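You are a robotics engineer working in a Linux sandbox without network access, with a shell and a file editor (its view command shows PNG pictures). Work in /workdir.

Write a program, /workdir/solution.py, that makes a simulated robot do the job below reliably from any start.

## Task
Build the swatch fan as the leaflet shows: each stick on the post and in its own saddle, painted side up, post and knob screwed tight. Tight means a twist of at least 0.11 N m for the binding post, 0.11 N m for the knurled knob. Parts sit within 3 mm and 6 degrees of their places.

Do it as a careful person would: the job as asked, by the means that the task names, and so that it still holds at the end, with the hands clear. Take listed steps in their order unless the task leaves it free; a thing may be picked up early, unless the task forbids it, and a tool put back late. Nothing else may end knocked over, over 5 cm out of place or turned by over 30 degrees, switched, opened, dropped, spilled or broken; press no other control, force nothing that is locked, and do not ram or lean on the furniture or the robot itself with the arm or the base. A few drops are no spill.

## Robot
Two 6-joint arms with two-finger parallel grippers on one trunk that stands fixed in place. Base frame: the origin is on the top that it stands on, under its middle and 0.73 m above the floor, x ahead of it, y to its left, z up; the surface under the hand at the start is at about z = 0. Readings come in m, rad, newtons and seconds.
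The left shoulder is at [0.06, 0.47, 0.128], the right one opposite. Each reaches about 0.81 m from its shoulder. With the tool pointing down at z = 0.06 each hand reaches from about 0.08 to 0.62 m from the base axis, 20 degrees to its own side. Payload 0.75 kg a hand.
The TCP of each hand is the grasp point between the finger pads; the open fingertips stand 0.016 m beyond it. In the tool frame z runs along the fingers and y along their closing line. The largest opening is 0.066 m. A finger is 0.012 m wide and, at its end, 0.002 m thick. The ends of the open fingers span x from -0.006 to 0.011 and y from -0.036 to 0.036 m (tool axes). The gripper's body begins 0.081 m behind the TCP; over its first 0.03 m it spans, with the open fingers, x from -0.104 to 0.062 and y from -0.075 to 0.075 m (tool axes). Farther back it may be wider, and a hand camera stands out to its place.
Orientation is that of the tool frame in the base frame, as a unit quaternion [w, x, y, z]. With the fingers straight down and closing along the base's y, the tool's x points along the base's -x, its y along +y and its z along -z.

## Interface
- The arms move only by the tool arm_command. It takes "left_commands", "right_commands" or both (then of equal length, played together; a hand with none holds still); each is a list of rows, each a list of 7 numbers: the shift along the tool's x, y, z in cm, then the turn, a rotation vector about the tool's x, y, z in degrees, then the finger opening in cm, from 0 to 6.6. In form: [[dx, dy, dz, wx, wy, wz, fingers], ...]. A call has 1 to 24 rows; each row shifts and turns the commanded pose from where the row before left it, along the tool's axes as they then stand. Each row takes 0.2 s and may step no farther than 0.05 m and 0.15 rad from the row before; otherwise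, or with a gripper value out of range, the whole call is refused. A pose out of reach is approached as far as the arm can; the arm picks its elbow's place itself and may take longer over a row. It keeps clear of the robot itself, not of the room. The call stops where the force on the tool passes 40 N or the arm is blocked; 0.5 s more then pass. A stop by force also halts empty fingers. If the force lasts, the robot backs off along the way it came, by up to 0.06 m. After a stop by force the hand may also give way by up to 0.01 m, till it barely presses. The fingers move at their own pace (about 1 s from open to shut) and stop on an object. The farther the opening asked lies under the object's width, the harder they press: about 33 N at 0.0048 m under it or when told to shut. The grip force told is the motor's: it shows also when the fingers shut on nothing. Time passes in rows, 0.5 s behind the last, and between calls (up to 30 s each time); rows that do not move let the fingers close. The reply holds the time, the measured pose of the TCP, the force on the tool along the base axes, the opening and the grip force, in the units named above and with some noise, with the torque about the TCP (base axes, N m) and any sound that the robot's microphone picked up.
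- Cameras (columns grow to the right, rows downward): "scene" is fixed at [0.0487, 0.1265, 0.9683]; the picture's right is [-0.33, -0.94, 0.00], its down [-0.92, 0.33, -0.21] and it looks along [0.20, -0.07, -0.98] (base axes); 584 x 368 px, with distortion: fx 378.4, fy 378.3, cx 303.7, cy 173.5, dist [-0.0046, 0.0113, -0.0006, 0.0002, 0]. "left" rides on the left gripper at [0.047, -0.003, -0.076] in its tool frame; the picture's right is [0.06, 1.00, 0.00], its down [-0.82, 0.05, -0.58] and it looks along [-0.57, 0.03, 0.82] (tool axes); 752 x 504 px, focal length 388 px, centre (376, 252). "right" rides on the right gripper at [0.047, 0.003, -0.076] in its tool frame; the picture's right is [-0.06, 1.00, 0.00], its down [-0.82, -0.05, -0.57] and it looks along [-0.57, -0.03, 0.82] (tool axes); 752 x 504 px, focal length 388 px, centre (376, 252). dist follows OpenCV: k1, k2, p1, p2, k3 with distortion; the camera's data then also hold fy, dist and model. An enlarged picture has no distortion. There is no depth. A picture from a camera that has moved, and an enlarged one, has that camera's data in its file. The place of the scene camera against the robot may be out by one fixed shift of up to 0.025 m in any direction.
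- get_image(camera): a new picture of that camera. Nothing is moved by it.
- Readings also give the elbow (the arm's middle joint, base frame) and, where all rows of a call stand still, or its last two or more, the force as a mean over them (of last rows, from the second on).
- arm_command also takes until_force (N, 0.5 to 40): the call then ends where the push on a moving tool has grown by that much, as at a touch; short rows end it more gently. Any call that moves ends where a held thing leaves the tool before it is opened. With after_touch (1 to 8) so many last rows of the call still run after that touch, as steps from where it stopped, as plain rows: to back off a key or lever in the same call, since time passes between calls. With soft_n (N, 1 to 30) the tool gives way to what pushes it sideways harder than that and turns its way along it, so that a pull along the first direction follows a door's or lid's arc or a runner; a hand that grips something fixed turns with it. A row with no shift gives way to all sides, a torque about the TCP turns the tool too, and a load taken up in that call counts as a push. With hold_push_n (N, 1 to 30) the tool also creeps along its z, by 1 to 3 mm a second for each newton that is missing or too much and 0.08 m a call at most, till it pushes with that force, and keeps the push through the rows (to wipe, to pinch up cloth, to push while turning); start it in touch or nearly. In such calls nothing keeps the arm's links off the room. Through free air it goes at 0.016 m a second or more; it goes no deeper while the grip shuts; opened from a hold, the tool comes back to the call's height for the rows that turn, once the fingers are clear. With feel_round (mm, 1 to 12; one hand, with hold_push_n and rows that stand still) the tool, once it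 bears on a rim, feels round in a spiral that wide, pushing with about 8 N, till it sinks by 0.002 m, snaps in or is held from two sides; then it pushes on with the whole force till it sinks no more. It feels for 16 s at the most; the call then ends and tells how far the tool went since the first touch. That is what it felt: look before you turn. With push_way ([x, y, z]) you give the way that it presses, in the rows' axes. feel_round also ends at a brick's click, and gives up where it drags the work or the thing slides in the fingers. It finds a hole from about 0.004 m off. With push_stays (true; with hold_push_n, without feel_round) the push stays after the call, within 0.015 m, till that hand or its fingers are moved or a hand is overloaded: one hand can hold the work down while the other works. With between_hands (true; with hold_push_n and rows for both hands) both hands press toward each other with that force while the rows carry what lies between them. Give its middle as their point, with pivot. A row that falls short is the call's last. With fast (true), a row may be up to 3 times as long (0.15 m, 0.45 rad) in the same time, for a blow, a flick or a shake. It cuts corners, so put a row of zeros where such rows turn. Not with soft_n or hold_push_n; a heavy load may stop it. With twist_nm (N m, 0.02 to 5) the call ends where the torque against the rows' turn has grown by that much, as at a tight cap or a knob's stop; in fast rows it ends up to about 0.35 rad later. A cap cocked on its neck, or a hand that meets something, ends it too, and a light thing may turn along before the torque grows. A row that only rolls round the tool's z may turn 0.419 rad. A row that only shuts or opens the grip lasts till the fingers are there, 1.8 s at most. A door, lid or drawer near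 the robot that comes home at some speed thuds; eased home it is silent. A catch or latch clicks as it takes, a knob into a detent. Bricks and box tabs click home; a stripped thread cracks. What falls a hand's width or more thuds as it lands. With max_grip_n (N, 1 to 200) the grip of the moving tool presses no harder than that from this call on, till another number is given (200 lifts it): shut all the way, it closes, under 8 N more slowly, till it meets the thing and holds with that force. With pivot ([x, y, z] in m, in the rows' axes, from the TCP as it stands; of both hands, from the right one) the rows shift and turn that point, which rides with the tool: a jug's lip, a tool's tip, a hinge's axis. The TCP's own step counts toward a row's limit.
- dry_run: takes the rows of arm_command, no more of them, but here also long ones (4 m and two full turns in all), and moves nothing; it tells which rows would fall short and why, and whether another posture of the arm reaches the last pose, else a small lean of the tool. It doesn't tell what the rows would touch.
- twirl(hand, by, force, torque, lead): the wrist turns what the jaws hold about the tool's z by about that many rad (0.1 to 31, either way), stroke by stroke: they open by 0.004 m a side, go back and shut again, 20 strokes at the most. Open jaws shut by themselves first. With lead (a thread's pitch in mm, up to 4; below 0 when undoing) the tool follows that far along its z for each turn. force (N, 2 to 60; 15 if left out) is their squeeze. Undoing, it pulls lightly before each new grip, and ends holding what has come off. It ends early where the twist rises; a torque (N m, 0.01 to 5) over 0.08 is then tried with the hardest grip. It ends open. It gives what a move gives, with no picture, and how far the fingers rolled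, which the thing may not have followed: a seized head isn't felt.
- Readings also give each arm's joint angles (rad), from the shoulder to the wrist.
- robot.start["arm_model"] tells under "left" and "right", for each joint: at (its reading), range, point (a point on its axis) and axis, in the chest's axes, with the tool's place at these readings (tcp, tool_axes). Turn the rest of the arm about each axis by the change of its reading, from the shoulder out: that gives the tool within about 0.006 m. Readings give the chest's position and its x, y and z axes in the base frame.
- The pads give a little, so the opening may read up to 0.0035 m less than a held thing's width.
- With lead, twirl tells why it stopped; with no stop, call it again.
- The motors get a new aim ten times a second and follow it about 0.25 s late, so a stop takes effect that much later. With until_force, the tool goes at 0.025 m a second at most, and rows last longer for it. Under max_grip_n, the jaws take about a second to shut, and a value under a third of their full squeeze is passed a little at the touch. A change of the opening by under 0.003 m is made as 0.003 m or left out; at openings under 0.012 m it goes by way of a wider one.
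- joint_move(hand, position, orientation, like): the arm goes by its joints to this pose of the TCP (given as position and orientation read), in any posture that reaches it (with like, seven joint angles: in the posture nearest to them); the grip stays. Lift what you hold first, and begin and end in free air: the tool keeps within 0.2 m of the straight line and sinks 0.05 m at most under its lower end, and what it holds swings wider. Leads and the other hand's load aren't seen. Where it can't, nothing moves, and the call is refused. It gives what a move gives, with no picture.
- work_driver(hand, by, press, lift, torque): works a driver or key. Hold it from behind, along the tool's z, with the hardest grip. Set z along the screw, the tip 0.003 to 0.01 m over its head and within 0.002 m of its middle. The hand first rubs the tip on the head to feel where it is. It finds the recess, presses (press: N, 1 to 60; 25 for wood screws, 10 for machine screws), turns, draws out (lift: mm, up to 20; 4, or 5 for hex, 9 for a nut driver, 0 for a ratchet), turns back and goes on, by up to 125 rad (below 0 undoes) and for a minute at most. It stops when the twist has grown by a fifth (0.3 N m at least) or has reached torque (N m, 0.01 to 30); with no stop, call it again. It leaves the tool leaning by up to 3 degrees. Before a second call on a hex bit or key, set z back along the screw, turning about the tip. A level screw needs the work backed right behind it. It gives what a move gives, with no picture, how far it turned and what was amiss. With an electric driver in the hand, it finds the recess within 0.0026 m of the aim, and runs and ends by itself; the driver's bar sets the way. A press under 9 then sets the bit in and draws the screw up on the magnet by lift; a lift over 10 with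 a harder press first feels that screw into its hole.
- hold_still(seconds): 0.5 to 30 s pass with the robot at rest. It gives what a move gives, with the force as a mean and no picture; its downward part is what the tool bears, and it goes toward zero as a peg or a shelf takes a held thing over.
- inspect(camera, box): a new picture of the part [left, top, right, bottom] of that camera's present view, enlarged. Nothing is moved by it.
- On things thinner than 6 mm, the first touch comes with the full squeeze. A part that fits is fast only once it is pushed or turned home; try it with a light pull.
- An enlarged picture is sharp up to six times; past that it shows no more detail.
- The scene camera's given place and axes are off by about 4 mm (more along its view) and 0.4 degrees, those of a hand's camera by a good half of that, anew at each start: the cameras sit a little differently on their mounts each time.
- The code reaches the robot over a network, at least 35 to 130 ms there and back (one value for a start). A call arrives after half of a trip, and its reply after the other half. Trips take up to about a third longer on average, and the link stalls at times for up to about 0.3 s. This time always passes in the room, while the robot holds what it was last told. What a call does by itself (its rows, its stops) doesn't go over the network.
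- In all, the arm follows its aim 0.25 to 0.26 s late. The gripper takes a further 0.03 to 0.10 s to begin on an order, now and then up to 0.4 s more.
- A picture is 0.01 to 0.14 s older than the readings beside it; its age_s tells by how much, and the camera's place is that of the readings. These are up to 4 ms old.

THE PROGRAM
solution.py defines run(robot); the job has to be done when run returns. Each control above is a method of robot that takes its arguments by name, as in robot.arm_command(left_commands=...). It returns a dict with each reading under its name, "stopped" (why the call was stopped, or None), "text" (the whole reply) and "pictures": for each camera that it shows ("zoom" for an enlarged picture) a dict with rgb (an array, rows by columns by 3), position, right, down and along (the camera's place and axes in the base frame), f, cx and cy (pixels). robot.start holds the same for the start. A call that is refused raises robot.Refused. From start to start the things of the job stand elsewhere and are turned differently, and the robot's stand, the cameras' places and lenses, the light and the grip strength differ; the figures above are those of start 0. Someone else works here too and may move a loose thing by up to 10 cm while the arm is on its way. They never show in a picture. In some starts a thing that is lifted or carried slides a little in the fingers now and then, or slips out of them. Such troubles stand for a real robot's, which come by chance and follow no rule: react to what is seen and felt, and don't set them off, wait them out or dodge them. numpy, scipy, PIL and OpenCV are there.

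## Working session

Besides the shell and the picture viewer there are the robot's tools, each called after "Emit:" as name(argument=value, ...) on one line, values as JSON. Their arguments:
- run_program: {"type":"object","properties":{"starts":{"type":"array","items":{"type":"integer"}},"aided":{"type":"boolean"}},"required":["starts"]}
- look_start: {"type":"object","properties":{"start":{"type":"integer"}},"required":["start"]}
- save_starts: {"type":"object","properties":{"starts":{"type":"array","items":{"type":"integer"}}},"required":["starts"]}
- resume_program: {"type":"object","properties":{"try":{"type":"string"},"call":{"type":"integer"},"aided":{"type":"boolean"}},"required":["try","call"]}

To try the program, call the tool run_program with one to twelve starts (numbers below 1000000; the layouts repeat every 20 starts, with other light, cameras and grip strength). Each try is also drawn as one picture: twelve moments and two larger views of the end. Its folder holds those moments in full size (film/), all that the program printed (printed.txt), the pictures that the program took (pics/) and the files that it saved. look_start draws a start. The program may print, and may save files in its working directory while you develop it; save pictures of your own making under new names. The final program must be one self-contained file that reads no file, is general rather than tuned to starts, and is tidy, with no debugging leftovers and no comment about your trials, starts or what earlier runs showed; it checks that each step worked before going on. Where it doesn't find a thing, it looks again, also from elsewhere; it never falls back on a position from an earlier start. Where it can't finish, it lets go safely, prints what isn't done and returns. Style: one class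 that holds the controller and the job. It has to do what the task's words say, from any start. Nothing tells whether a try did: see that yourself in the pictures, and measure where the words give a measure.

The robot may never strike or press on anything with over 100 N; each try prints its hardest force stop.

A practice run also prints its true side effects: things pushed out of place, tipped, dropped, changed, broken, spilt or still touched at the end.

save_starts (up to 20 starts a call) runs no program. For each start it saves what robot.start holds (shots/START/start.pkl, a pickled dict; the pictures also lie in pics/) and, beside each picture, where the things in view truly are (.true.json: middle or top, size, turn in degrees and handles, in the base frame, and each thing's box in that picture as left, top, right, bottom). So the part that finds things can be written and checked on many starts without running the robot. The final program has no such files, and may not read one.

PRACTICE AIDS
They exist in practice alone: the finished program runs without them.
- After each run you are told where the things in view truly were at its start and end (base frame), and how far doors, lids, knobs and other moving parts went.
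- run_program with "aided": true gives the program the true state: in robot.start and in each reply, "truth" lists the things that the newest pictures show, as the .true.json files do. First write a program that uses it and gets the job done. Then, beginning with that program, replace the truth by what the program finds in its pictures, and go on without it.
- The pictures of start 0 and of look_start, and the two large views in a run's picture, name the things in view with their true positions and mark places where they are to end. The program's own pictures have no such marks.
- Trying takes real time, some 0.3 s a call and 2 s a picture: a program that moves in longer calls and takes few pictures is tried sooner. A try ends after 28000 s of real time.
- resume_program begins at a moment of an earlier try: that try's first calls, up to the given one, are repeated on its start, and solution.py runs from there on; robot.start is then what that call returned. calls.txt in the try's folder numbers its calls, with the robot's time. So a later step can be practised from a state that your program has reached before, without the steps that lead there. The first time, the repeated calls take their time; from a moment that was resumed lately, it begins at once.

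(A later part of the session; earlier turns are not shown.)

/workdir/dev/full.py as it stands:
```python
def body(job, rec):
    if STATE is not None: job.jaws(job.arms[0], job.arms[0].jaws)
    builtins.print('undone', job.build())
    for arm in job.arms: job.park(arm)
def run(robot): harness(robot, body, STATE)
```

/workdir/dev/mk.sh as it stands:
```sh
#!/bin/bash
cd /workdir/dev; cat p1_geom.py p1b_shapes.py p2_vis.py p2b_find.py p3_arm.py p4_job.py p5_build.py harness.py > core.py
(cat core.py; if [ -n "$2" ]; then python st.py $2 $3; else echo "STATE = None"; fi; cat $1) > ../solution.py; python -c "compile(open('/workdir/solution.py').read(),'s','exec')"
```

```bash
cd /workdir/dev; sed -n 270,520p p5_build.py
```

```text
            if norm(miss[:2]) < (1.3 if pushes else 0.8) * MM and miss[2] < edge + 7 * MM and pushes < 3:
                pushes += 1
                if plan.name in SCREWS:
                    plan.line = plan.line @ at(yaw=-0.2)
                self.line(arm, self.lined_up(plan, min(miss[2], edge - 1 * MM) - 3.5 * MM), pace=0.002)
            else:
                if pushes:
                    self.line(arm, at(z=max(edge + 2 * MM - miss[2], 0)) @ arm.hand, pace=0.01)
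                    plan.line[:2, 3] = min(0.25 * catches, 1) * MM * circle(1, 5)[2 * catches % 5]
                    pushes, catches = 0, catches + 1
                self.line(arm, self.lined_up(plan, edge + 2 * MM), pace=0.01)
                self.settle(arm, self.lined_up(plan, edge + 2 * MM))
            miss = self.observe(plan)
            past = norm(miss[:2]) < 1.6 * MM and miss[2] < edge - (1.7 if plan.shape is KNOB else 2.7) * MM
            if plan.name in SCREWS:
                self.mounted = plan if past else None
            if past and (plan.name not in SCREWS or pushes > 1 and norm(miss[3:5]) < 4 * DEG):
                return miss
        raise Setback(f"the {plan.name} does not go on")

    def lower_to_seat(self, plan):
        """Slide the held stick or collar down the post till the fingertips are just above the stack."""
        for _ in range(4):
            height = FAN[plan.name][1][2, 3] - min(0, lowest_corner(inverse(plan.held)))
            self.touch_down(plan.arm, self.lined_up(plan, height - 1 * MM), 15)
            miss = self.observe(plan)
            if miss[2] < height + 3 * MM and abs(miss[5]) < 1 * DEG:
                return
        raise Setback(f"the {plan.name} does not go down to its place")

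    def thread(self, plan):
        """Bring the held part over the stud or the post, and down as far as it goes without screwing."""
        plan.stand, plan.line = self.stand, at(yaw=yaw_of(inverse(self.stand) @ plan.place))
        tip = STUD_TOP if plan.shape is POST else POST_TOP
        self.go(plan.arm, self.lined_up(plan, max(tip + 12 * MM, 75 * MM)))
        miss = self.observe(plan, 10 * MM)
        if plan.shape is POST:
            self.line(plan.arm, self.lined_up(plan, tip + 12 * MM))
            miss = self.observe(plan)
        miss = self.ease_past(plan, tip, miss)
        if plan.name not in SCREWS:
            self.ease_past(plan, POST_LEDGE, miss)
            self.lower_to_seat(plan)
        self.carried, self.mounted = None, plan

    def regrip(self, plan):
        """Open, turn the wrist back and centre the fingers on the part that is being screwed."""
        arm = plan.arm
        self.jaws(arm, plan.opening)
        T = arm.hand @ inverse(SCREW_GRIP)
        if abs(T[2, :2]).max() > 2 * DEG:
            self.settle(arm, at(*T[:3, 3], yaw_of(T)) @ SCREW_GRIP, 1.0 * MM)
        self.roll(arm, -STROKE_END, 0.41)
        T = at(*T[:3, 3], yaw_of(arm.hand @ inverse(SCREW_GRIP)))
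        for _ in range(3):
            fit = fit_shape(self.look(arm), plan.shape, T, level(2 * MM, 2 * MM, 0.1 * DEG), 5 * MM)
            T, miss = fit.T, local_step(fit.T @ SCREW_GRIP, arm.hand)
            print('  regrip', round(fit.score, 2), miss / U6, (T[:3, 3] - self.stand[:3, 3]) / MM)  #D
            REC.log[-1]['fits'] = [(plan.name, fit.T)]  #D
            if fit.score < 0.22:
                raise Setback(f"the {plan.name} is not on its thread")
            if norm(miss[:3] * (1, 1, 0.5)) < 1.2 * MM:
                break
            self.settle(arm, at(*T[:3, 3], yaw_of(T)) @ SCREW_GRIP)

    def turn_on(self, arm):
        """Turn on by a small step; gives the torque that the wrist then exerts."""
        self.roll(arm, arm.spin * arm.aim[5] + 0.05, 0.1)
        return arm.twist

    def screw(self, plan):
        """Turn the part down in strokes of the wrist, and from its seat on in small steps till it is tight."""
        arm, seated = plan.arm, False
        self.reset_aim(arm)
        for _ in range(18):
            self.regrip(plan)
            friction = np.mean([self.turn_on(arm) for _ in range(7)][1:]) if seated else None
            self.jaws(arm, 0)
            self.check_grip(plan)
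            twists = []
            while seated and len(twists) < 16:
                twists.append(self.turn_on(arm) - friction)
                if len(twists) >= 3 and np.mean(twists[-3:]) > TIGHT or len(twists) == 16 and np.mean(twists[-8:]) > JUST_TIGHT:
                    print('  tight', np.round(twists, 2))  #D
                    return
            if seated: print('  not tight', np.round(twists, 2))  #D
            seated = np.mean(twists[-8:]) > 0.06 if seated else False
            seated = seated or self.roll(arm, STROKE_END, 0.15, LEAD, twist_nm=0.05)
        raise Setback(f"the {plan.name} does not get tight")

    def look_at_place(self, plan, stand):
        """Find the stand, and on it the part that should be near its place; gives the part's fit."""
        view, seat = self.look(plan.arm), FAN[plan.name][1]
        if plan.shape is not STICK:
            seat = seat @ at(yaw=yaw_of(inverse(stand) @ plan.arm.hand @ FINGERS_DOWN))
        turns = range(-16, 5, 4) if plan.name in SCREWS else (0,)
        stand = self.find_fan(view, stand, 8 * MM, placed(plan.shape, stand @ seat), turns)
        self.stand = at(*stand[:2, 3], 0, yaw_of(stand))
        part = fit_held(view, plan.shape, stand @ seat)
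        miss = local_step(stand @ seat, part.T)
        part.on_post = part.score > 0.25 and norm(miss[:2]) < 4 * MM
        part.upright = norm(miss[3:5]) < 8 * DEG
        part.in_place = (part.on_post and max(norm(miss[:2]), 0.75 * abs(miss[2])) < 2.2 * MM
                         and (plan.shape is not STICK or norm(miss[4:]) < 2.5 * DEG))
        REC.log[-1]['fits'] = [(plan.name, part.T), (list(self.built), stand)]  #D
        print(' place', plan.name, round(part.score, 2), miss / U6)  #D
        return part

    def finish(self, plan):
        """Screw the part on the post tight if it is a screw, let go, and see that it lies in its place."""
        stand = plan.stand
        if plan.name in SCREWS:
            self.screw(plan)
            stand = pose((*(plan.arm.hand @ inverse(SCREW_GRIP))[:2, 3] - stand[:2, 3], 0)) @ stand
        self.let_go(plan)
        if not self.look_at_place(plan, stand).in_place:
            raise Setback(f"the {plan.name} is not in its place")

    def take_up_again(self, plan):
        """Go back to a part that was left on the stand; tells whether it could be finished there."""
        above = at(z=HOVER / 2) @ self.stand @ FAN[plan.name][1]
        above = self.best_of(plan.arm, all_turns(plan.shape, above), plan.grip, OPEN, self.columns(plan.name))[1]
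        self.go(plan.arm, above @ plan.grip)
        part = self.look_at_place(plan, self.stand)
        if plan.name in SCREWS and part.on_post and part.upright:
            self.line(plan.arm, at(*part.T[:3, 3], yaw_of(part.T)) @ SCREW_GRIP, pace=0.01)
            plan.stand = self.stand
            self.finish(plan)
            return True
        if part.on_post:
            self.loose[plan.name] = SimpleNamespace(shape=plan.shape, T=part.T)
        return part.in_place and plan.name not in SCREWS

    def in_the_way(self, name, margin):
        """Whether a stick that is fitted before this part would come within the margin of it."""
        part, earlier = self.loose[name], list(FAN)[1:list(FAN).index(name)]
        own = np.array(columns_round(part.shape, part.T))[:, None]
        fan = np.array([column for other in earlier for column in columns_round(FAN[other][0], self.stand @ FAN[other][1])])
        return bool(earlier) and (norm(own[..., :2] - fan[:, :2]) - own[..., 3] - fan[:, 3]).min() < margin

    def make_ready(self, name, early=False):
        """Move the part or stand it up till it can be brought to the stand; gives the plan for that, or None."""
        for _ in range(4):
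            part = self.loose[name]
            plan = self.plan(name, *self.next_step(name, part.shape, part.T), later=True)
            if early and self.in_the_way(name, (3 if part.shape is STICK else 10) * MM):
                plan.merit = -np.inf
            relay = self.plan_relay(name) if plan.merit < GOOD_PLAN else plan
            if relay.merit > plan.merit + 6:
                self.take(relay)
                rest = self.set_down(relay)
                part.T = at(*rest[:2, 3], 0, yaw_of(rest))
            elif plan.merit == -np.inf:
                return None
            elif part.shape is LYING_POST:
                self.take(plan)
                rest = self.set_down(plan) @ LYING
                part.shape, part.T = POST, at(*rest[:2, 3])
            else:
                return plan
        return None

    def clear_the_way(self):
        """Move the parts that the growing fan would cover or hem in, while they can still be reached."""
        self.survey_if_need_be()
        for name in self.loose:
            if self.in_the_way(name, 45 * MM):
                self.make_ready(name, early=True)

    def fit(self, name):
        """Bring one part from the table to its place on the stand."""
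        self.survey_if_need_be()
        if not (self.mounted and self.take_up_again(self.mounted)):
            self.mounted = None
            if name not in self.loose:
                raise Setback(f"the {name} is nowhere to be seen")
            plan = self.make_ready(name)
            if plan is None:
                raise Setback(f"the {name} is out of reach")
            self.take(plan)
            self.thread(plan)
            mark(name + '_on')  #D
            self.finish(plan)
        self.mounted = None
        self.built.append(name)
        self.loose.pop(name, None)

    def inspect_fan(self):
        """Look at the finished fan from above; gives the sticks whose nails are not seen in their places."""
        doubtful = list(NAILS)
        for arm in self.arms:
            self.park(self.arms[arm is self.arms[0]])
            for q in self.survey_poses(arm)[:3]:
                if doubtful:
                    self.rise(arm)
                    self.travel(arm, q)
                    view = self.look(arm)
                    stand = self.find_fan(view, self.stand, 10 * MM, ())
                    print('inspect', np.array([misfits(view, stand @ FAN[name][1])[k] for k, name in enumerate(NAILS)]))  #D
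                    doubtful = [name for k, name in enumerate(NAILS)
                                if name in doubtful and misfits(view, stand @ FAN[name][1])[k] > 0.4]
        return doubtful

    def recover(self):
        """Put back whatever is still in the fingers, and get both hands clear."""
        plan, self.carried, self.must_survey = self.carried, None, True
        for arm in self.arms:
            self.reset_aim(arm)
        if plan and not self.mounted and plan.arm.opening > 2 * MM:
            with suppress(Setback):
                self.line(plan.arm, at(z=max(0, CLEAR_HEIGHT - 0.015 - plan.arm.hand[2, 3])) @ plan.arm.hand, pace=0.005)
            try:
                self.set_down(SimpleNamespace(**{**vars(plan), "place": plan.source}))
            except Setback:
                with suppress(Setback):
                    self.touch_down(plan.arm, at(z=-lowest_corner(plan.arm.hand)) @ plan.arm.hand)
        for arm in self.arms:
            with suppress(Setback):
                self.jaws(arm, arm.opening + JAW_ROOM)
                self.rise(arm)
                self.jaws(arm, OPEN)

    def persist(self, step, *details):
        """Do a step; after a setback, let go and try again. Tells whether it worked."""
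        for _ in range(ATTEMPTS):
            try:
                step(*details)
                mark(details[0] if details else step.__name__)  #D
                return True
            except (Setback, ValueError, self.robot.Refused) as reason:
                print(f"Setback: {reason}")
                if isinstance(reason, ValueError): print(traceback.format_exc())  #D
                mark(f'{details[0] if details else step.__name__}_fail{_}')  #D
                if _ >= 3: raise  #D
                self.recover()
        return False

    def build(self):
        """Fit the parts in their order; gives those that are not done."""
        if self.stand is not None or self.persist(self.calibrate):
            for name in FAN:
                REC.tag = name  #D
                if name in self.built: continue  #D
                if self.built == ["post"]:
                    self.persist(self.clear_the_way)
                if not self.persist(self.fit, name):
                    break
        return [name for name in FAN if name not in self.built] or self.inspect_fan()
```

```bash
cd /workdir/dev; cat p2b_find.py p3_arm.py
```

```text
# ------------------------------------------------------------------ recognising the parts

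def level(shift, rise, turn):
    """The spread of a pose that is known to be level."""
    return [shift, shift, rise, 0.1 * DEG, 0.1 * DEG, turn]


def corners(shape):
    return np.concatenate([apply(part.frame, part.ends.reshape(-1, 3)) for part in shape])


def tints(view, points, white):
    """How light, how red and how blue the picture is at these points, compared with white."""
    red, green, blue = np.log(lookup(view.smooth, project(view, points)[None])[0] / white).T
    return np.c_[(red + green + blue) / 3, red - green, blue - green]


def misfits(view, T):
    """For each nail of the leaflet, how unlike it the stick at T is."""
    shaft = apply(T, MM * np.array([(x, y, 3) for x in range(45, 90, 5) for y in (-2, 2)]))
    white = np.median(lookup(view.smooth, project(view, shaft)[None])[0], 0)
    nail = tints(view, apply(T, NAIL_POINTS), white)
    nail = np.median(nail[nail[:, 0] <= np.median(nail[:, 0])], 0)
    nail = np.r_[nail[0] / 2, nail[1:] / (0.6 + norm(nail[1:]))]
    dull = norm(np.median(tints(view, shaft, view.white), 0).clip(None, (0, 1, 1)))
    return norm(nail - list(NAILS.values())) + max(dull - 0.2, 0)


def material(view, T):
    """Tells whether a small round part at T is of brass, black or of steel."""
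    disc = np.vstack([np.c_[circle(radius * MM), np.full(24, 10 * MM)] for radius in (6, 9, 12)])
    light, _, blue = tints(view, apply(T, disc), view.white).T
    return "brass" if np.percentile(blue, 15) < -0.2 else "black" if np.median(light[:48]) < -0.75 else "steel"


def confirm(views, shape, guess, off_by):
    """Fit the shape in the three views that show it best; the score is their mean, less if they are few."""
    outline = apply(guess, corners(shape))
    views = sorted((view for view in views if in_sight(view, project(view, outline)).mean() > 0.95),
                   key=lambda view: norm(view.camera[:2, 3] - outline.mean(0)[:2]))
    sight = SimpleNamespace(shape=shape, T=guess, score=0.0, views=[])
    for view in views[:3]:
        if sight.views:
            fit = fit_shape(view, shape, sight.T, level(3 * MM, 2 * MM, 2 * DEG), 4 * MM)
        else:
            fit = fit_shape(view, shape, guess, level(5 * MM, 2 * MM, 6 * DEG), off_by)
            sight.T = fit.T
            if fit.score < 0.4:
                break
        sight.views.append((view, fit.T))
        sight.score += fit.score / (len(views[:3]) + 0.3)
    return sight


def axis_of(T, length=128 * MM):
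    return apply(T, [(r, 0, 0) for r in np.linspace(0, length, 17)])


def columns_round(shape, T):
    """Upright cylinders (x, y, top, radius) that cover a part."""
    if shape is STICK:
        return [(*apply(T, (x * MM, 0, 5 * MM)), (6.5 if 0 < x < 100 else 8.5) * MM) for x in range(0, 121, 8)]
    if shape is LYING_POST:
        return [(*apply(T, (x * MM, 0, z * MM)), r * MM) for x, z, r in ((6, 26, 14), (35, 12, 10), (58, 8, 10))]
    return [(*apply(T, (0, 0, 68 * MM if shape is POST else 14 * MM)), 13 * MM)]


def gap(points, others):
    """The least distance over the table between two sets of points."""
    return norm(np.atleast_2d(points)[:, None, :2] - np.atleast_2d(others)[:, :2]).min()


def find_sticks(views, names, height, known, taken=None):
    """The named sticks among those at about this height, apart from the known ones and clear of the taken points."""
    guesses = scan(table_map(views, height + 3 * MM, 2 * MM), placed(STICK, at(-60 * MM)), np.arange(0, 360, 4) * DEG, 45)
    sights = []
    for sight in sorted((confirm(views, STICK, T @ at(-60 * MM, 0, height), 6 * MM) for T in guesses), key=lambda s: -s.score):
        axis = axis_of(sight.T)
        others = [axis_of(T) for T in known + [other.T for other in sights]]
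        new = all(np.median([gap(point, other) for point in axis]) > 9 * MM for other in others)
        if sight.score > 0.4 and new and (taken is None or gap(axis, np.vstack([taken, *others])) > 12 * MM):
            sight.misfits = np.median([misfits(*seen) for seen in sight.views], 0)
            if sight.misfits.min() < 0.4:
                sights.append(sight)
    wanted = [list(NAILS).index(name) for name in names]
    costs = np.array([sight.misfits[wanted] - sight.score for sight in sights]).reshape(-1, len(names))
    return {names[column]: sights[row] for row, column in zip(*linear_sum_assignment(np.minimum(costs, -0.1)))
            if costs[row, column] < -0.1}


def find_small_parts(plan, views, names, taken):
    """The named ones of post, collar and knob, where they lie in the views away from the taken points."""
    found = {}
    for T, ways, clutter in spots(plan, 60):
        if gap(T[:3, 3], taken) < 18 * MM:
            continue
        kinds = [("knob", KNOB, T, "brass", 0.5), ("collar", COLLAR, T, "black", 0.5), ("post", POST, T, "steel", 0.46)]
        kinds += [("post", LYING_POST, T @ at(yaw=way) @ at(-6 * MM), None, 0.39) for way in ways]
        for name, shape, guess, stuff, least in kinds:
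            if name in names:
                sight = confirm(views, shape, guess, 12 * MM)
                sight.score -= 0.3 * clutter
                stuffs = [material(*seen) for seen in sight.views]
                right_stuff = stuff is None or stuff == "brass" in stuffs or stuff in stuffs and "brass" not in stuffs
                if right_stuff and sight.score > (found[name].score if name in found else least):
                    found[name] = sight
    return found


# ------------------------------------------------------------------ the arms

JOINTS = [0, 1, 3, 4, 5, 6]                                    # the third reading is no joint
FRICTION = 1e-3 * np.array([5, 0.3, 1, 2, 1.2, 5.6])           # rad that a joint trails its aim,
LOAD_FRICTION = 1e-3 * np.array([0, 1.6, 1.85, 0, 0, 0])       # and so much more for each N m on it
SOFTNESS = 1e-3 * np.array([0, 2.75, 2.7, 10, 6.3, 0])         # rad that it gives for each N m
# How large the faults of the readings may be: each joint's zero and its bending under weight,
# the place of the arm's foot, and the place of the tool on the wrist.
FAULT_SIZES = np.r_[[0.04] * 6, 1e-6, [0.01] * 4, 1e-6, [3 * MM] * 3, [0.008] * 3, [2 * MM] * 3, [0.008] * 3]


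def make_arm(name, start):
    model, picture = start["arm_model"][name], start["pictures"][name]
    chest = from_axes(start["chest position"], start["chest axes"])
    axes = np.array(model["axis"])[JOINTS] @ chest[:3, :3].T
    tool = chest @ from_axes(model["tcp"], model["tool_axes"])
    camera = from_axes(picture["position"], [picture[k] for k in ("right", "down", "along")])
    zero, points = np.array(model["at"])[JOINTS], apply(chest, model["point"])[JOINTS]
    return SimpleNamespace(name=name, side=1 if name == "left" else -1, zero=zero, tool=tool,
                           axes=axes / norm(axes)[:, None], points=points, spin=np.sign(axes[5] @ tool[:3, 2]),
                           wrist=apply(inverse(tool), points[4]), reach=norm(np.diff(points[[1, 2, 4]], axis=0)).sum(),
                           limits=np.array(model["range"])[JOINTS], mount=inverse(tool) @ camera,
                           faults=np.zeros(len(FAULT_SIZES)), q=zero, aim=zero, jaws=OPEN, opening=OPEN, twist=0.0)


def chain(arm, q):
    """The tool's pose as the robot reckons it, its Jacobian, and gravity's torque at each joint."""
    T, axes, points = np.eye(4), np.zeros((6, 3)), np.zeros((6, 3))
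    for k in range(6):
        axes[k], points[k] = T[:3, :3] @ arm.axes[k], apply(T, arm.points[k])
        joint = pose(turn=arm.axes[k] * (q[k] - arm.zero[k]))
        joint[:3, 3] = arm.points[k] - joint[:3, :3] @ arm.points[k]
        T = T @ joint
    T = T @ arm.tool
    centres = np.array([(points[1] + 2 * points[2]) / 3, (points[2] + points[4]) / 2, apply(T, (-0.01, 0, -0.11))])
    borne = np.array([0.8, 0.75, 0.85]) * (np.arange(6)[:, None] <= [1, 2, 5])
    moments = borne @ centres - borne.sum(1)[:, None] * points
    torque = 9.81 * (axes[:, 1] * moments[:, 0] - axes[:, 0] * moments[:, 1])
    return T, np.vstack([cross(axes, T[:3, 3] - points).T, axes.T]), torque


def true_pose(arm, q, faults=None):
    """Where the tool really is when the joints read q."""
    zero, bend, foot, wrist = np.split(arm.faults if faults is None else faults, 4)
    return nudged(nudged(np.eye(4), foot) @ chain(arm, q + zero + bend * chain(arm, q)[2])[0], wrist)


def posture_for(arm, T, near=None):
    """The joint readings that put the tool at T, or None where the arm cannot do that with ease."""
    q = near
    if q is None:
        def bearing(v):
            return np.arctan2(v[1], v[0])
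        swing = bearing(T[:3, 3] - 0.2 * T[:3, 2] - arm.points[0]) - bearing(arm.points[4] - arm.points[0])
        q = np.array([arm.zero[0] + arm.axes[0, 2] * wrapped(swing), 0.3, 1.3, 0, 1.5, 0])
        q[5] = arm.spin * yaw_of(inverse(chain(arm, q)[0]) @ T)
    if norm(apply(T, arm.wrist) - arm.points[1]) > arm.reach + 0.03:
        return None
    for _ in range(25):
        miss, jacobian = base_step(true_pose(arm, q), T), chain(arm, q)[1]
        if abs(miss).max() < 3e-5:
            q = np.r_[q[:5], wrapped(q[5])]
            inside = (q > arm.limits[:, 0] + 0.02).all() and (q < arm.limits[:, 1] - 0.02).all()
            return q if inside and q[2] > STRAIGHTEST_ELBOW and q[4] > STRAIGHTEST_WRIST else None
        step = np.linalg.solve(jacobian.T @ jacobian + 1e-6 * np.eye(6), jacobian.T @ miss)
        q = q + step * min(1, 0.4 / abs(step).max())
    return None


def rows_between(arm, aims, pace):
    """Rows that take the command through these joint aims, at most pace metres at a time."""
    rows = []
    for first, last in zip(aims, aims[1:]):
        count = 1
        while True:
            poses = [chain(arm, q)[0] for q in np.linspace(first, last, count + 1)]
            steps = np.array([local_step(A, B) for A, B in zip(poses, poses[1:])])
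            excess = max(norm(steps[:, :3]).max() / pace, norm(steps[:, 3:]).max() / 0.14)
            if excess <= 1:
                break
            count = int(np.ceil(count * excess))
        rows += [[*(step[:3] * 100), *(step[3:] / DEG), arm.jaws * 100] for step in steps]
    return [[float(number) for number in row] for row in rows]


def hand_spheres(opening):
    """Spheres (x, y, z, radius) that cover the fingers, their rail, the camera, its bracket and the wrist."""
    side = opening / 2 / MM
    half = [(0, side + 1.5, 12, 3), (6, side + 1.5, 12, 3), (-1, side + 2.5, 4, 4.5), (7, side + 2.5, 4, 4.5),
            (2, side + 7, -10, 13), (0, side + 12, -40, 22), (0, 50, -96, 24), (0, 18, -96, 24),
            (50, 0, -88, 18), (-50, 0, -124, 28), (-80, 0, -124, 28), (0, 0, -150, 38), (0, 0, -200, 40)]
    return MM * np.vstack([half, np.array(half) * (1, -1, 1, 1)])


def room_for_hand(T, opening, columns):
    """The gap between a hand at T and the table or the nearest of these columns (x, y, top, radius)."""
    spheres = hand_spheres(opening)
    centres, radii = apply(T, spheres[:, :3]), spheres[:, 3]
    beside = np.maximum(norm(centres[:, None, :2] - columns[:, :2]) - columns[:, 3], 0)
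    gaps = np.hypot(beside, np.maximum(centres[:, None, 2] - columns[:, 2], 0)).min(1) - radii
    bulky = radii > 15 * MM
    return min(np.where(bulky | (gaps < 0), gaps, gaps + 10 * MM).min(), (centres[:, 2] - radii)[bulky].min() + 10 * MM)
```

```bash
cd /workdir/dev; ./mk.sh full.py; wc -l ../solution.py; ls ../runs | tail -5; cat o.sh
```

```text
1605 ../solution.py
cal5
cal6
cal7
cal8
cal9
#!/bin/bash
# o.sh run from to : condensed log
awk -v a=$2 -v b=$3 '{n=$1; gsub(/[\[\]]/,"",n); if (n+0>=a && n+0<=b) print}' /workdir/runs/$1/out.txt | grep -v -e colour | sed 's/np.float64//g; s/stopped in row/row/; s/the force on the tool changed by as much as[ a-z]*/force/; s/   */ /g' | cut -c1-${4:-200}
```

Emit:
run_program(starts=[5,10,18,19,3,4,15,16], aided=true)

```text
start 5: the program ran to its end; ended at 1243 s after 902 calls; force stops 0; side effects: none; picture: runs/032_start5/film.png
truly, at the start (base frame, m): swatch stick middle [0.243, -0.24, 0.018], turned -71.0 degrees; swatch stick middle [0.285, 0.201, 0.018], turned 120.0 degrees; swatch stick middle [0.343, -0.208, 0.018], turned -71.0 degrees; swatch stick middle [0.196, 0.146, 0.018], turned 120.0 degrees; swatch stick middle [0.175, -0.262, 0.018], turned -73.0 degrees; swatch stick middle [0.314, 0.219, 0.018], turned 121.0 degrees; swatch stick middle [0.274, -0.23, 0.018], turned -73.0 degrees; swatch stick middle [0.225, 0.164, 0.018], turned 121.0 degrees; swatch stick middle [0.209, -0.251, 0.018], turned -72.0 degrees; swatch stick middle [0.343, 0.236, 0.018], turned 122.0 degrees; swatch stick middle [0.254, 0.182, 0.018], turned 122.0 degrees; swatch stick middle [0.309, -0.219, 0.018], turned -72.0 degrees; spacer collar middle [0.436, -0.293, 0.005], turned -101.0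 degrees; binding post middle [0.363, 0.02, 0.009], turned 59.0 degrees; knurled knob middle [0.104, 0.029, 0.007], turned 134.0 degrees; fan stand middle [0.225, -0.035, 0.032], turned -90.0 degrees
truly, at the end (base frame, m): swatch stick middle [0.202, 0.02, 0.027], turned 80.0 degrees; swatch stick middle [0.217, 0.015, 0.03], turned 66.0 degrees; swatch stick middle [0.229, 0.009, 0.033], turned 52.0 degrees; swatch stick middle [0.239, -0.003, 0.036], turned 38.0 degrees; swatch stick middle [0.247, -0.014, 0.039], turned 24.0 degrees; swatch stick middle [0.251, -0.029, 0.042], turned 10.0 degrees; swatch stick middle [0.251, -0.043, 0.045], turned -4.0 degrees; swatch stick middle [0.249, -0.058, 0.048], turned -18.0 degrees; swatch stick middle [0.243, -0.07, 0.051], turned -32.0 degrees; swatch stick middle [0.233, -0.082, 0.055], turned -46.0 degrees; swatch stick middle [0.222, -0.091, 0.058], turned -60.0 degrees; swatch stick middle [0.209, -0.096, 0.061], turned -74.0 degrees; spacer collar middle [0.192, -0.038, 0.064], turned 106.0 degrees; binding post middle [0.192, -0.039, 0.046], turned 147.0 degrees; knurled knob middle [0.192, -0.039, 0.078], turned 112.0 degrees; header sign middle [0.355, -0.445, 0.064], turned -90.0 degrees
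undone []
built 15 ['[366] Setback: stopped in row 2 (right hand): the held thing left the '] calls 902 cpu 86

start 10: the program ran to its end; ended at 1297 s after 913 calls; force stops 0; side effects: none; picture: runs/032_start10/film.png
truly, at the start (base frame, m): swatch stick middle [0.268, -0.253, 0.018], turned -90.0 degrees; swatch stick middle [0.31, 0.215, 0.018], turned 80.0 degrees; swatch stick middle [0.373, -0.255, 0.018], turned -90.0 degrees; swatch stick middle [0.206, 0.232, 0.018], turned 80.0 degrees; swatch stick middle [0.196, -0.251, 0.018], turned -92.0 degrees; swatch stick middle [0.343, 0.209, 0.018], turned 81.0 degrees; swatch stick middle [0.301, -0.253, 0.018], turned -92.0 degrees; swatch stick middle [0.24, 0.226, 0.018], turned 81.0 degrees; swatch stick middle [0.232, -0.252, 0.018], turned -91.0 degrees; swatch stick middle [0.377, 0.204, 0.018], turned 82.0 degrees; swatch stick middle [0.273, 0.221, 0.018], turned 82.0 degrees; swatch stick middle [0.337, -0.254, 0.018], turned -91.0 degrees; spacer collar middle [0.227, 0.093, 0.005], turned 21.0 degrees; binding post middle [0.101, -0.003, 0.008], turned 125.0 degrees; knurled knob middle [0.31, 0.089, 0.007], turned 101.0 degrees; fan stand middle [0.275, -0.035, 0.032], turned -90.0 degrees
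truly, at the end (base frame, m): swatch stick middle [0.254, 0.029, 0.027], turned 72.0 degrees; swatch stick middle [0.267, 0.023, 0.03], turned 58.0 degrees; swatch stick middle [0.279, 0.013, 0.033], turned 44.0 degrees; swatch stick middle [0.287, 0.002, 0.036], turned 30.0 degrees; swatch stick middle [0.293, -0.012, 0.039], turned 15.0 degrees; swatch stick middle [0.295, -0.026, 0.042], turned 2.0 degrees; swatch stick middle [0.294, -0.041, 0.045], turned -12.0 degrees; swatch stick middle [0.289, -0.054, 0.048], turned -26.0 degrees; swatch stick middle [0.282, -0.066, 0.051], turned -40.0 degrees; swatch stick middle [0.27, -0.076, 0.055], turned -54.0 degrees; swatch stick middle [0.257, -0.083, 0.058], turned -68.0 degrees; swatch stick middle [0.244, -0.087, 0.061], turned -82.0 degrees; spacer collar middle [0.235, -0.028, 0.064], turned -37.0 degrees; binding post middle [0.235, -0.028, 0.046], turned 176.0 degrees; knurled knob middle [0.235, -0.028, 0.078], turned 169.0 degrees; open polish bottle middle [0.269, -0.45, 0.033], turned -78.0 degrees
undone []
built 15 ['[205] Setback: stopped in row 9 (left hand): the held thing left the t', '[281] Setback: the knob is not where it was'] calls 913 cpu 84

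start 18: the program ran to its end; ended at 1263 s after 950 calls; force stops 0; side effects: none; picture: runs/032_start18/film.png
truly, at the start (base frame, m): swatch stick middle [0.347, -0.135, 0.018], turned -78.0 degrees; swatch stick middle [0.24, 0.26, 0.018], turned 84.0 degrees; swatch stick middle [0.45, -0.115, 0.018], turned -78.0 degrees; swatch stick middle [0.135, 0.269, 0.018], turned 84.0 degrees; swatch stick middle [0.276, -0.148, 0.018], turned -80.0 degrees; swatch stick middle [0.274, 0.257, 0.018], turned 85.0 degrees; swatch stick middle [0.38, -0.129, 0.018], turned -80.0 degrees; swatch stick middle [0.169, 0.267, 0.018], turned 85.0 degrees; swatch stick middle [0.312, -0.142, 0.018], turned -79.0 degrees; swatch stick middle [0.307, 0.254, 0.018], turned 86.0 degrees; swatch stick middle [0.203, 0.264, 0.018], turned 86.0 degrees; swatch stick middle [0.415, -0.122, 0.018], turned -79.0 degrees; spacer collar middle [0.386, 0.063, 0.005], turned 34.0 degrees; binding post middle [0.451, 0.215, 0.009], turned -125.0 degrees; knurled knob middle [0.099, 0.029, 0.007], turned 21.0 degrees; stick rest middle [0.363, -0.13, 0.008], turned -79.0 degrees
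truly, at the end (base frame, m): swatch stick middle [0.259, 0.125, 0.027], turned 76.0 degrees; swatch stick middle [0.273, 0.12, 0.03], turned 62.0 degrees; swatch stick middle [0.285, 0.111, 0.033], turned 48.0 degrees; swatch stick middle [0.294, 0.1, 0.036], turned 34.0 degrees; swatch stick middle [0.301, 0.087, 0.039], turned 20.0 degrees; swatch stick middle [0.304, 0.072, 0.042], turned 6.0 degrees; swatch stick middle [0.304, 0.058, 0.045], turned -8.0 degrees; swatch stick middle [0.3, 0.044, 0.048], turned -22.0 degrees; swatch stick middle [0.292, 0.031, 0.051], turned -37.0 degrees; swatch stick middle [0.282, 0.021, 0.055], turned -50.0 degrees; swatch stick middle [0.27, 0.012, 0.058], turned -64.0 degrees; swatch stick middle [0.257, 0.008, 0.061], turned -78.0 degrees; spacer collar middle [0.244, 0.067, 0.064], turned -46.0 degrees; binding post middle [0.244, 0.066, 0.046], turned 148.0 degrees; knurled knob middle [0.244, 0.066, 0.078], turned -89.0 degrees; open polish bottle middle [0.269, -0.35, 0.033], turned -78.0 degrees
undone []
built 15 ['[400] Setback: the yellow has shifted in the fingers'] calls 950 cpu 80

start 19: the program ran to its end; ended at 1179 s after 884 calls; force stops 0; side effects: none; picture: runs/032_start19/film.png
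truly, at the start (base frame, m): swatch stick middle [0.3, -0.083, 0.018], turned -82.0 degrees; swatch stick middle [0.299, 0.331, 0.018], turned 110.0 degrees; swatch stick middle [0.404, -0.07, 0.018], turned -82.0 degrees; swatch stick middle [0.201, 0.294, 0.018], turned 110.0 degrees; swatch stick middle [0.229, -0.092, 0.018], turned -84.0 degrees; swatch stick middle [0.331, 0.343, 0.018], turned 111.0 degrees; swatch stick middle [0.333, -0.079, 0.018], turned -84.0 degrees; swatch stick middle [0.233, 0.306, 0.018], turned 111.0 degrees; swatch stick middle [0.265, -0.087, 0.018], turned -83.0 degrees; swatch stick middle [0.363, 0.355, 0.018], turned 112.0 degrees; swatch stick middle [0.264, 0.318, 0.018], turned 112.0 degrees; swatch stick middle [0.369, -0.074, 0.018], turned -83.0 degrees; spacer collar middle [0.351, 0.046, 0.005], turned 42.0 degrees; binding post middle [0.089, 0.315, 0.008], turned 129.0 degrees; knurled knob middle [0.332, 0.136, 0.007], turned -50.0 degrees; stick rest middle [0.316, -0.079, 0.008], turned -83.0 degrees
truly, at the end (base frame, m): swatch stick middle [0.21, 0.176, 0.027], turned 74.0 degrees; swatch stick middle [0.223, 0.171, 0.03], turned 59.0 degrees; swatch stick middle [0.235, 0.161, 0.033], turned 46.0 degrees; swatch stick middle [0.244, 0.151, 0.036], turned 31.0 degrees; swatch stick middle [0.25, 0.137, 0.039], turned 17.0 degrees; swatch stick middle [0.252, 0.122, 0.042], turned 3.0 degrees; swatch stick middle [0.253, 0.109, 0.045], turned -11.0 degrees; swatch stick middle [0.248, 0.095, 0.048], turned -25.0 degrees; swatch stick middle [0.24, 0.081, 0.051], turned -39.0 degrees; swatch stick middle [0.229, 0.072, 0.055], turned -53.0 degrees; swatch stick middle [0.216, 0.064, 0.058], turned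 -66.0 degrees; swatch stick middle [0.202, 0.061, 0.061], turned -81.0 degrees; binding post middle [0.193, 0.119, 0.046], turned 46.0 degrees; knurled knob middle [0.193, 0.119, 0.078], turned -140.0 degrees; header sign middle [0.355, -0.295, 0.064], turned -90.0 degrees; open polish bottle middle [0.285, -0.335, 0.033], turned -82.0 degrees
undone []
built 15 [] calls 884 cpu 75

start 3: the program ran to its end; ended at 1109 s after 855 calls; force stops 0; side effects: none; picture: runs/032_start3/film.png
truly, at the start (base frame, m): swatch stick middle [0.229, -0.113, 0.018], turned -93.0 degrees; swatch stick middle [0.269, 0.333, 0.018], turned 86.0 degrees; swatch stick middle [0.334, -0.12, 0.018], turned -93.0 degrees; swatch stick middle [0.164, 0.339, 0.018], turned 86.0 degrees; swatch stick middle [0.157, -0.109, 0.018], turned -95.0 degrees; swatch stick middle [0.303, 0.332, 0.018], turned 87.0 degrees; swatch stick middle [0.262, -0.116, 0.018], turned -95.0 degrees; swatch stick middle [0.198, 0.337, 0.018], turned 87.0 degrees; swatch stick middle [0.193, -0.111, 0.018], turned -94.0 degrees; swatch stick middle [0.336, 0.33, 0.018], turned 88.0 degrees; swatch stick middle [0.232, 0.335, 0.018], turned 88.0 degrees; swatch stick middle [0.298, -0.118, 0.018], turned -94.0 degrees; spacer collar middle [0.379, 0.101, 0.005], turned 142.0 degrees; binding post middle [0.507, 0.369, 0.008], turned 72.0 degrees; knurled knob middle [0.112, 0.196, 0.007], turned -7.0 degrees; fan stand middle [0.275, 0.115, 0.032], turned -90.0 degrees
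truly, at the end (base frame, m): swatch stick middle [0.26, 0.176, 0.027], turned 73.0 degrees; swatch stick middle [0.272, 0.171, 0.03], turned 60.0 degrees; swatch stick middle [0.284, 0.162, 0.033], turned 45.0 degrees; swatch stick middle [0.294, 0.151, 0.036], turned 31.0 degrees; swatch stick middle [0.299, 0.137, 0.039], turned 17.0 degrees; swatch stick middle [0.302, 0.122, 0.042], turned 3.0 degrees; swatch stick middle [0.301, 0.109, 0.045], turned -11.0 degrees; swatch stick middle [0.297, 0.094, 0.048], turned -24.0 degrees; swatch stick middle [0.29, 0.082, 0.051], turned -39.0 degrees; swatch stick middle [0.279, 0.072, 0.055], turned -53.0 degrees; swatch stick middle [0.266, 0.064, 0.058], turned -67.0 degrees; swatch stick middle [0.252, 0.06, 0.061], turned -81.0 degrees; binding post middle [0.242, 0.119, 0.046], turned -20.0 degrees; knurled knob middle [0.242, 0.119, 0.078], turned 16.0 degrees; open polish bottle middle [0.335, -0.335, 0.033], turned -82.0 degrees; open polish bottle middle [0.269, -0.3, 0.033], turned -78.0 degrees
undone []
built 15 [] calls 855 cpu 81

start 4: the program ran to its end; ended at 1122 s after 829 calls; force stops 0; side effects: none; picture: runs/032_start4/film.png
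truly, at the start (base frame, m): swatch stick middle [0.126, -0.192, 0.018], turned -102.0 degrees; swatch stick middle [0.206, 0.25, 0.018], turned 75.0 degrees; swatch stick middle [0.228, -0.216, 0.018], turned -102.0 degrees; swatch stick middle [0.104, 0.274, 0.018], turned 75.0 degrees; swatch stick middle [0.056, -0.176, 0.018], turned -104.0 degrees; swatch stick middle [0.239, 0.242, 0.018], turned 76.0 degrees; swatch stick middle [0.158, -0.2, 0.018], turned -104.0 degrees; swatch stick middle [0.137, 0.266, 0.018], turned 76.0 degrees; swatch stick middle [0.091, -0.184, 0.018], turned -103.0 degrees; swatch stick middle [0.272, 0.234, 0.018], turned 77.0 degrees; swatch stick middle [0.17, 0.258, 0.018], turned 77.0 degrees; swatch stick middle [0.193, -0.208, 0.018], turned -103.0 degrees; spacer collar middle [0.333, -0.222, 0.005], turned -15.0 degrees; binding post middle [0.442, 0.293, 0.008], turned 150.0 degrees; knurled knob middle [0.357, -0.046, 0.007], turned 59.0 degrees; leaflet middle [0.497, 0.004, 0.133], turned -92.0 degrees
truly, at the end (base frame, m): swatch stick middle [0.206, 0.072, 0.027], turned 78.0 degrees; swatch stick middle [0.219, 0.067, 0.03], turned 65.0 degrees; swatch stick middle [0.231, 0.06, 0.033], turned 50.0 degrees; swatch stick middle [0.241, 0.049, 0.036], turned 36.0 degrees; swatch stick middle [0.248, 0.036, 0.039], turned 22.0 degrees; swatch stick middle [0.252, 0.022, 0.042], turned 8.0 degrees; swatch stick middle [0.253, 0.008, 0.045], turned -6.0 degrees; swatch stick middle [0.249, -0.007, 0.048], turned -19.0 degrees; swatch stick middle [0.243, -0.02, 0.051], turned -34.0 degrees; swatch stick middle [0.233, -0.03, 0.055], turned -48.0 degrees; swatch stick middle [0.221, -0.038, 0.058], turned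 -62.0 degrees; swatch stick middle [0.208, -0.045, 0.061], turned -75.0 degrees; spacer collar middle [0.193, 0.014, 0.064], turned -53.0 degrees; binding post middle [0.193, 0.014, 0.046], turned -17.0 degrees; knurled knob middle [0.193, 0.014, 0.078], turned 139.0 degrees; header sign middle [0.355, -0.395, 0.064], turned -90.0 degrees
undone []
built 15 ['[115] Setback: the post is not where it was'] calls 829 cpu 77

start 15: the program ran to its end; ended at 1199 s after 883 calls; force stops 0; side effects: none; picture: runs/032_start15/film.png
truly, at the start (base frame, m): swatch stick middle [0.201, -0.224, 0.018], turned -75.0 degrees; swatch stick middle [0.15, 0.26, 0.018], turned 109.0 degrees; swatch stick middle [0.302, -0.198, 0.018], turned -75.0 degrees; swatch stick middle [0.051, 0.225, 0.018], turned 109.0 degrees; swatch stick middle [0.131, -0.242, 0.018], turned -77.0 degrees; swatch stick middle [0.182, 0.272, 0.018], turned 110.0 degrees; swatch stick middle [0.232, -0.216, 0.018], turned -77.0 degrees; swatch stick middle [0.083, 0.236, 0.018], turned 110.0 degrees; swatch stick middle [0.166, -0.233, 0.018], turned -76.0 degrees; swatch stick middle [0.214, 0.283, 0.018], turned 111.0 degrees; swatch stick middle [0.115, 0.248, 0.018], turned 111.0 degrees; swatch stick middle [0.267, -0.207, 0.018], turned -76.0 degrees; spacer collar middle [0.37, 0.01, 0.005], turned -99.0 degrees; binding post middle [0.105, -0.016, 0.008], turned 63.0 degrees; knurled knob middle [0.333, -0.038, 0.007], turned 34.0 degrees; leaflet middle [0.496, 0.02, 0.133], turned -90.0 degrees
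truly, at the end (base frame, m): swatch stick middle [0.21, 0.078, 0.027], turned 73.0 degrees; swatch stick middle [0.224, 0.073, 0.03], turned 59.0 degrees; swatch stick middle [0.235, 0.063, 0.033], turned 45.0 degrees; swatch stick middle [0.244, 0.052, 0.036], turned 31.0 degrees; swatch stick middle [0.25, 0.038, 0.039], turned 17.0 degrees; swatch stick middle [0.253, 0.024, 0.042], turned 4.0 degrees; swatch stick middle [0.252, 0.009, 0.045], turned -11.0 degrees; swatch stick middle [0.247, -0.005, 0.048], turned -25.0 degrees; swatch stick middle [0.24, -0.017, 0.051], turned -39.0 degrees; swatch stick middle [0.229, -0.027, 0.055], turned -52.0 degrees; swatch stick middle [0.216, -0.034, 0.058], turned -66.0 degrees; swatch stick middle [0.203, -0.039, 0.061], turned -80.0 degrees; spacer collar middle [0.193, 0.021, 0.064], turned 178.0 degrees; binding post middle [0.193, 0.02, 0.046], turned 142.0 degrees; knurled knob middle [0.193, 0.02, 0.078], turned -37.0 degrees; header sign middle [0.355, -0.395, 0.064], turned -90.0 degrees
undone []
built 15 [] calls 883 cpu 79

start 16: the program ran to its end; ended at 1159 s after 852 calls; force stops 0; side effects: none; picture: runs/032_start16/film.png
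truly, at the start (base frame, m): swatch stick middle [0.179, -0.152, 0.018], turned -67.0 degrees; swatch stick middle [0.302, 0.322, 0.018], turned 79.0 degrees; swatch stick middle [0.276, -0.112, 0.018], turned -67.0 degrees; swatch stick middle [0.199, 0.34, 0.018], turned 79.0 degrees; swatch stick middle [0.112, -0.178, 0.018], turned -69.0 degrees; swatch stick middle [0.336, 0.316, 0.018], turned 80.0 degrees; swatch stick middle [0.209, -0.139, 0.018], turned -69.0 degrees; swatch stick middle [0.232, 0.334, 0.018], turned 80.0 degrees; swatch stick middle [0.145, -0.165, 0.018], turned -68.0 degrees; swatch stick middle [0.369, 0.31, 0.018], turned 81.0 degrees; swatch stick middle [0.266, 0.328, 0.018], turned 81.0 degrees; swatch stick middle [0.243, -0.126, 0.018], turned -68.0 degrees; spacer collar middle [0.158, 0.149, 0.005], turned 158.0 degrees; binding post middle [0.415, 0.081, 0.008], turned 14.0 degrees; knurled knob middle [0.403, 0.171, 0.007], turned 125.0 degrees; fan stand middle [0.275, 0.065, 0.032], turned -90.0 degrees
truly, at the end (base frame, m): swatch stick middle [0.261, 0.13, 0.027], turned 71.0 degrees; swatch stick middle [0.274, 0.123, 0.03], turned 57.0 degrees; swatch stick middle [0.286, 0.114, 0.033], turned 43.0 degrees; swatch stick middle [0.294, 0.102, 0.036], turned 29.0 degrees; swatch stick middle [0.299, 0.088, 0.039], turned 15.0 degrees; swatch stick middle [0.302, 0.074, 0.042], turned 1.0 degrees; swatch stick middle [0.301, 0.06, 0.045], turned -13.0 degrees; swatch stick middle [0.295, 0.046, 0.048], turned -27.0 degrees; swatch stick middle [0.287, 0.034, 0.051], turned -41.0 degrees; swatch stick middle [0.276, 0.025, 0.055], turned -55.0 degrees; swatch stick middle [0.263, 0.017, 0.058], turned -69.0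 degrees; swatch stick middle [0.25, 0.014, 0.061], turned -83.0 degrees; spacer collar middle [0.241, 0.073, 0.064], turned 158.0 degrees; binding post middle [0.242, 0.073, 0.046], turned 146.0 degrees; knurled knob middle [0.242, 0.073, 0.078], turned 140.0 degrees; open polish bottle middle [0.269, -0.35, 0.033], turned -78.0 degrees
undone []
built 15 ['[700] Setback: stopped in row 1 (left hand): the held thing left the t'] calls 852 cpu 68
```

```bash
cd /workdir/runs; for s in 5 10 18 19 3 4 15 16; do echo == $s; grep -e inspect -e tight -e Setback -e SOUND 032_start$s/out.txt | cut -c1-220; done; ls 032_start5; cat 032_start5/printed.txt | tail -5 | cut -c1-600
```

```text
== 5
[222]   tight [0.24 0.18 0.14]
[366] Setback: stopped in row 2 (right hand): the held thing left the tool; the commanded pose is now the measured one
[892]   tight [0.15 0.18 0.18 0.23]
[901] inspect [0.23 0.12 0.03 0.16 0.04 0.21 0.04 0.06 0.07 0.02 0.07 0.09]
== 10
[205] Setback: stopped in row 9 (left hand): the held thing left the tool; the commanded pose is now the measured one
[272]   tight [0.24 0.24 0.22]
[281] Setback: the knob is not where it was
[906]   tight [0.18 0.19 0.25]
[912] inspect [0.18 0.17 0.01 0.19 0.04 0.22 0.03 0.07 0.05 0.04 0.02 0.1 ]
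== 18
[196]   tight [0.21 0.16 0.17 0.13 0.21 0.13 0.14 0.17 0.14 0.17 0.19 0.18 0.21]
[400] Setback: the yellow has shifted in the fingers
[943]   tight [0.12 0.13 0.19 0.19 0.18]
[949] inspect [0.09 0.17 0.03 0.15 0.02 0.19 0.03 0.05 0.07 0.02 0.03 0.1 ]
== 19
[218]   tight [0.23 0.24 0.26]
[876]   tight [0.17 0.15 0.18 0.19 0.23]
[883] inspect [0.24 0.01 0.13 0.08 0.07 0.11 0.02 0.09 0.06 0.05 0.03 0.09]
== 3
[219]   tight [0.16 0.15 0.21 0.22]
[847]   tight [0.16 0.13 0.19 0.23]
[854] inspect [0.26 0.06 0.2  0.03 0.16 0.02 0.03 0.07 0.03 0.06 0.02 0.08]
== 4
[115] Setback: the post is not where it was
[233]   tight [0.16 0.1  0.18 0.16 0.15 0.12 0.14 0.16 0.19 0.25]
[814]   tight [0.16 0.15 0.18 0.14 0.16 0.16 0.16 0.13 0.16 0.2  0.15 0.18 0.17 0.19]
[821] inspect [0.03 0.24 0.02 0.17 0.03 0.21 0.01 0.06 0.09 0.58 0.05 0.55]
[823] inspect [0.27 0.06 0.17 1.88 2.33 2.09 2.37 2.14 0.61 1.74 1.58 2.29]
[825] inspect [0.14 0.23 0.02 0.18 0.6  0.55 0.02 0.07 0.03 0.61 0.05 0.76]
[828] inspect [0.01 0.2  0.05 0.09 0.1  0.06 0.12 0.03 0.23 0.02 0.02 0.33]
== 15
[223]   tight [0.16 0.13 0.21 0.22]
[876]   tight [0.26 0.18 0.17]
[882] inspect [0.22 0.04 0.07 0.17 0.01 0.22 0.02 0.07 0.06 0.04 0.03 0.11]
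== 16
[230]   not tight [0.15 0.16 0.1  0.14 0.12 0.12 0.1  0.12 0.14 0.15 0.06 0.12 0.12 0.16 0.12 0.12]
[260]   tight [0.18 0.14 0.17 0.13 0.21 0.15 0.1  0.2  0.13 0.17 0.17 0.13 0.12 0.13 0.15 0.15]
[700] Setback: stopped in row 1 (left hand): the held thing left the tool; the commanded pose is now the measured one
[844]   tight [0.15 0.14 0.22 0.09 0.2  0.25]
[851] inspect [0.25 0.09 0.2  0.03 0.07 0.17 0.01 0.07 0.05 0.03 0.05 0.06]
calls.txt
film
film.png
log.pkl
out.txt
pics
printed.txt
solution.py
undone []
built 15 ['[366] Setback: stopped in row 2 (right hand): the held thing left the '] calls 902 cpu 86
```

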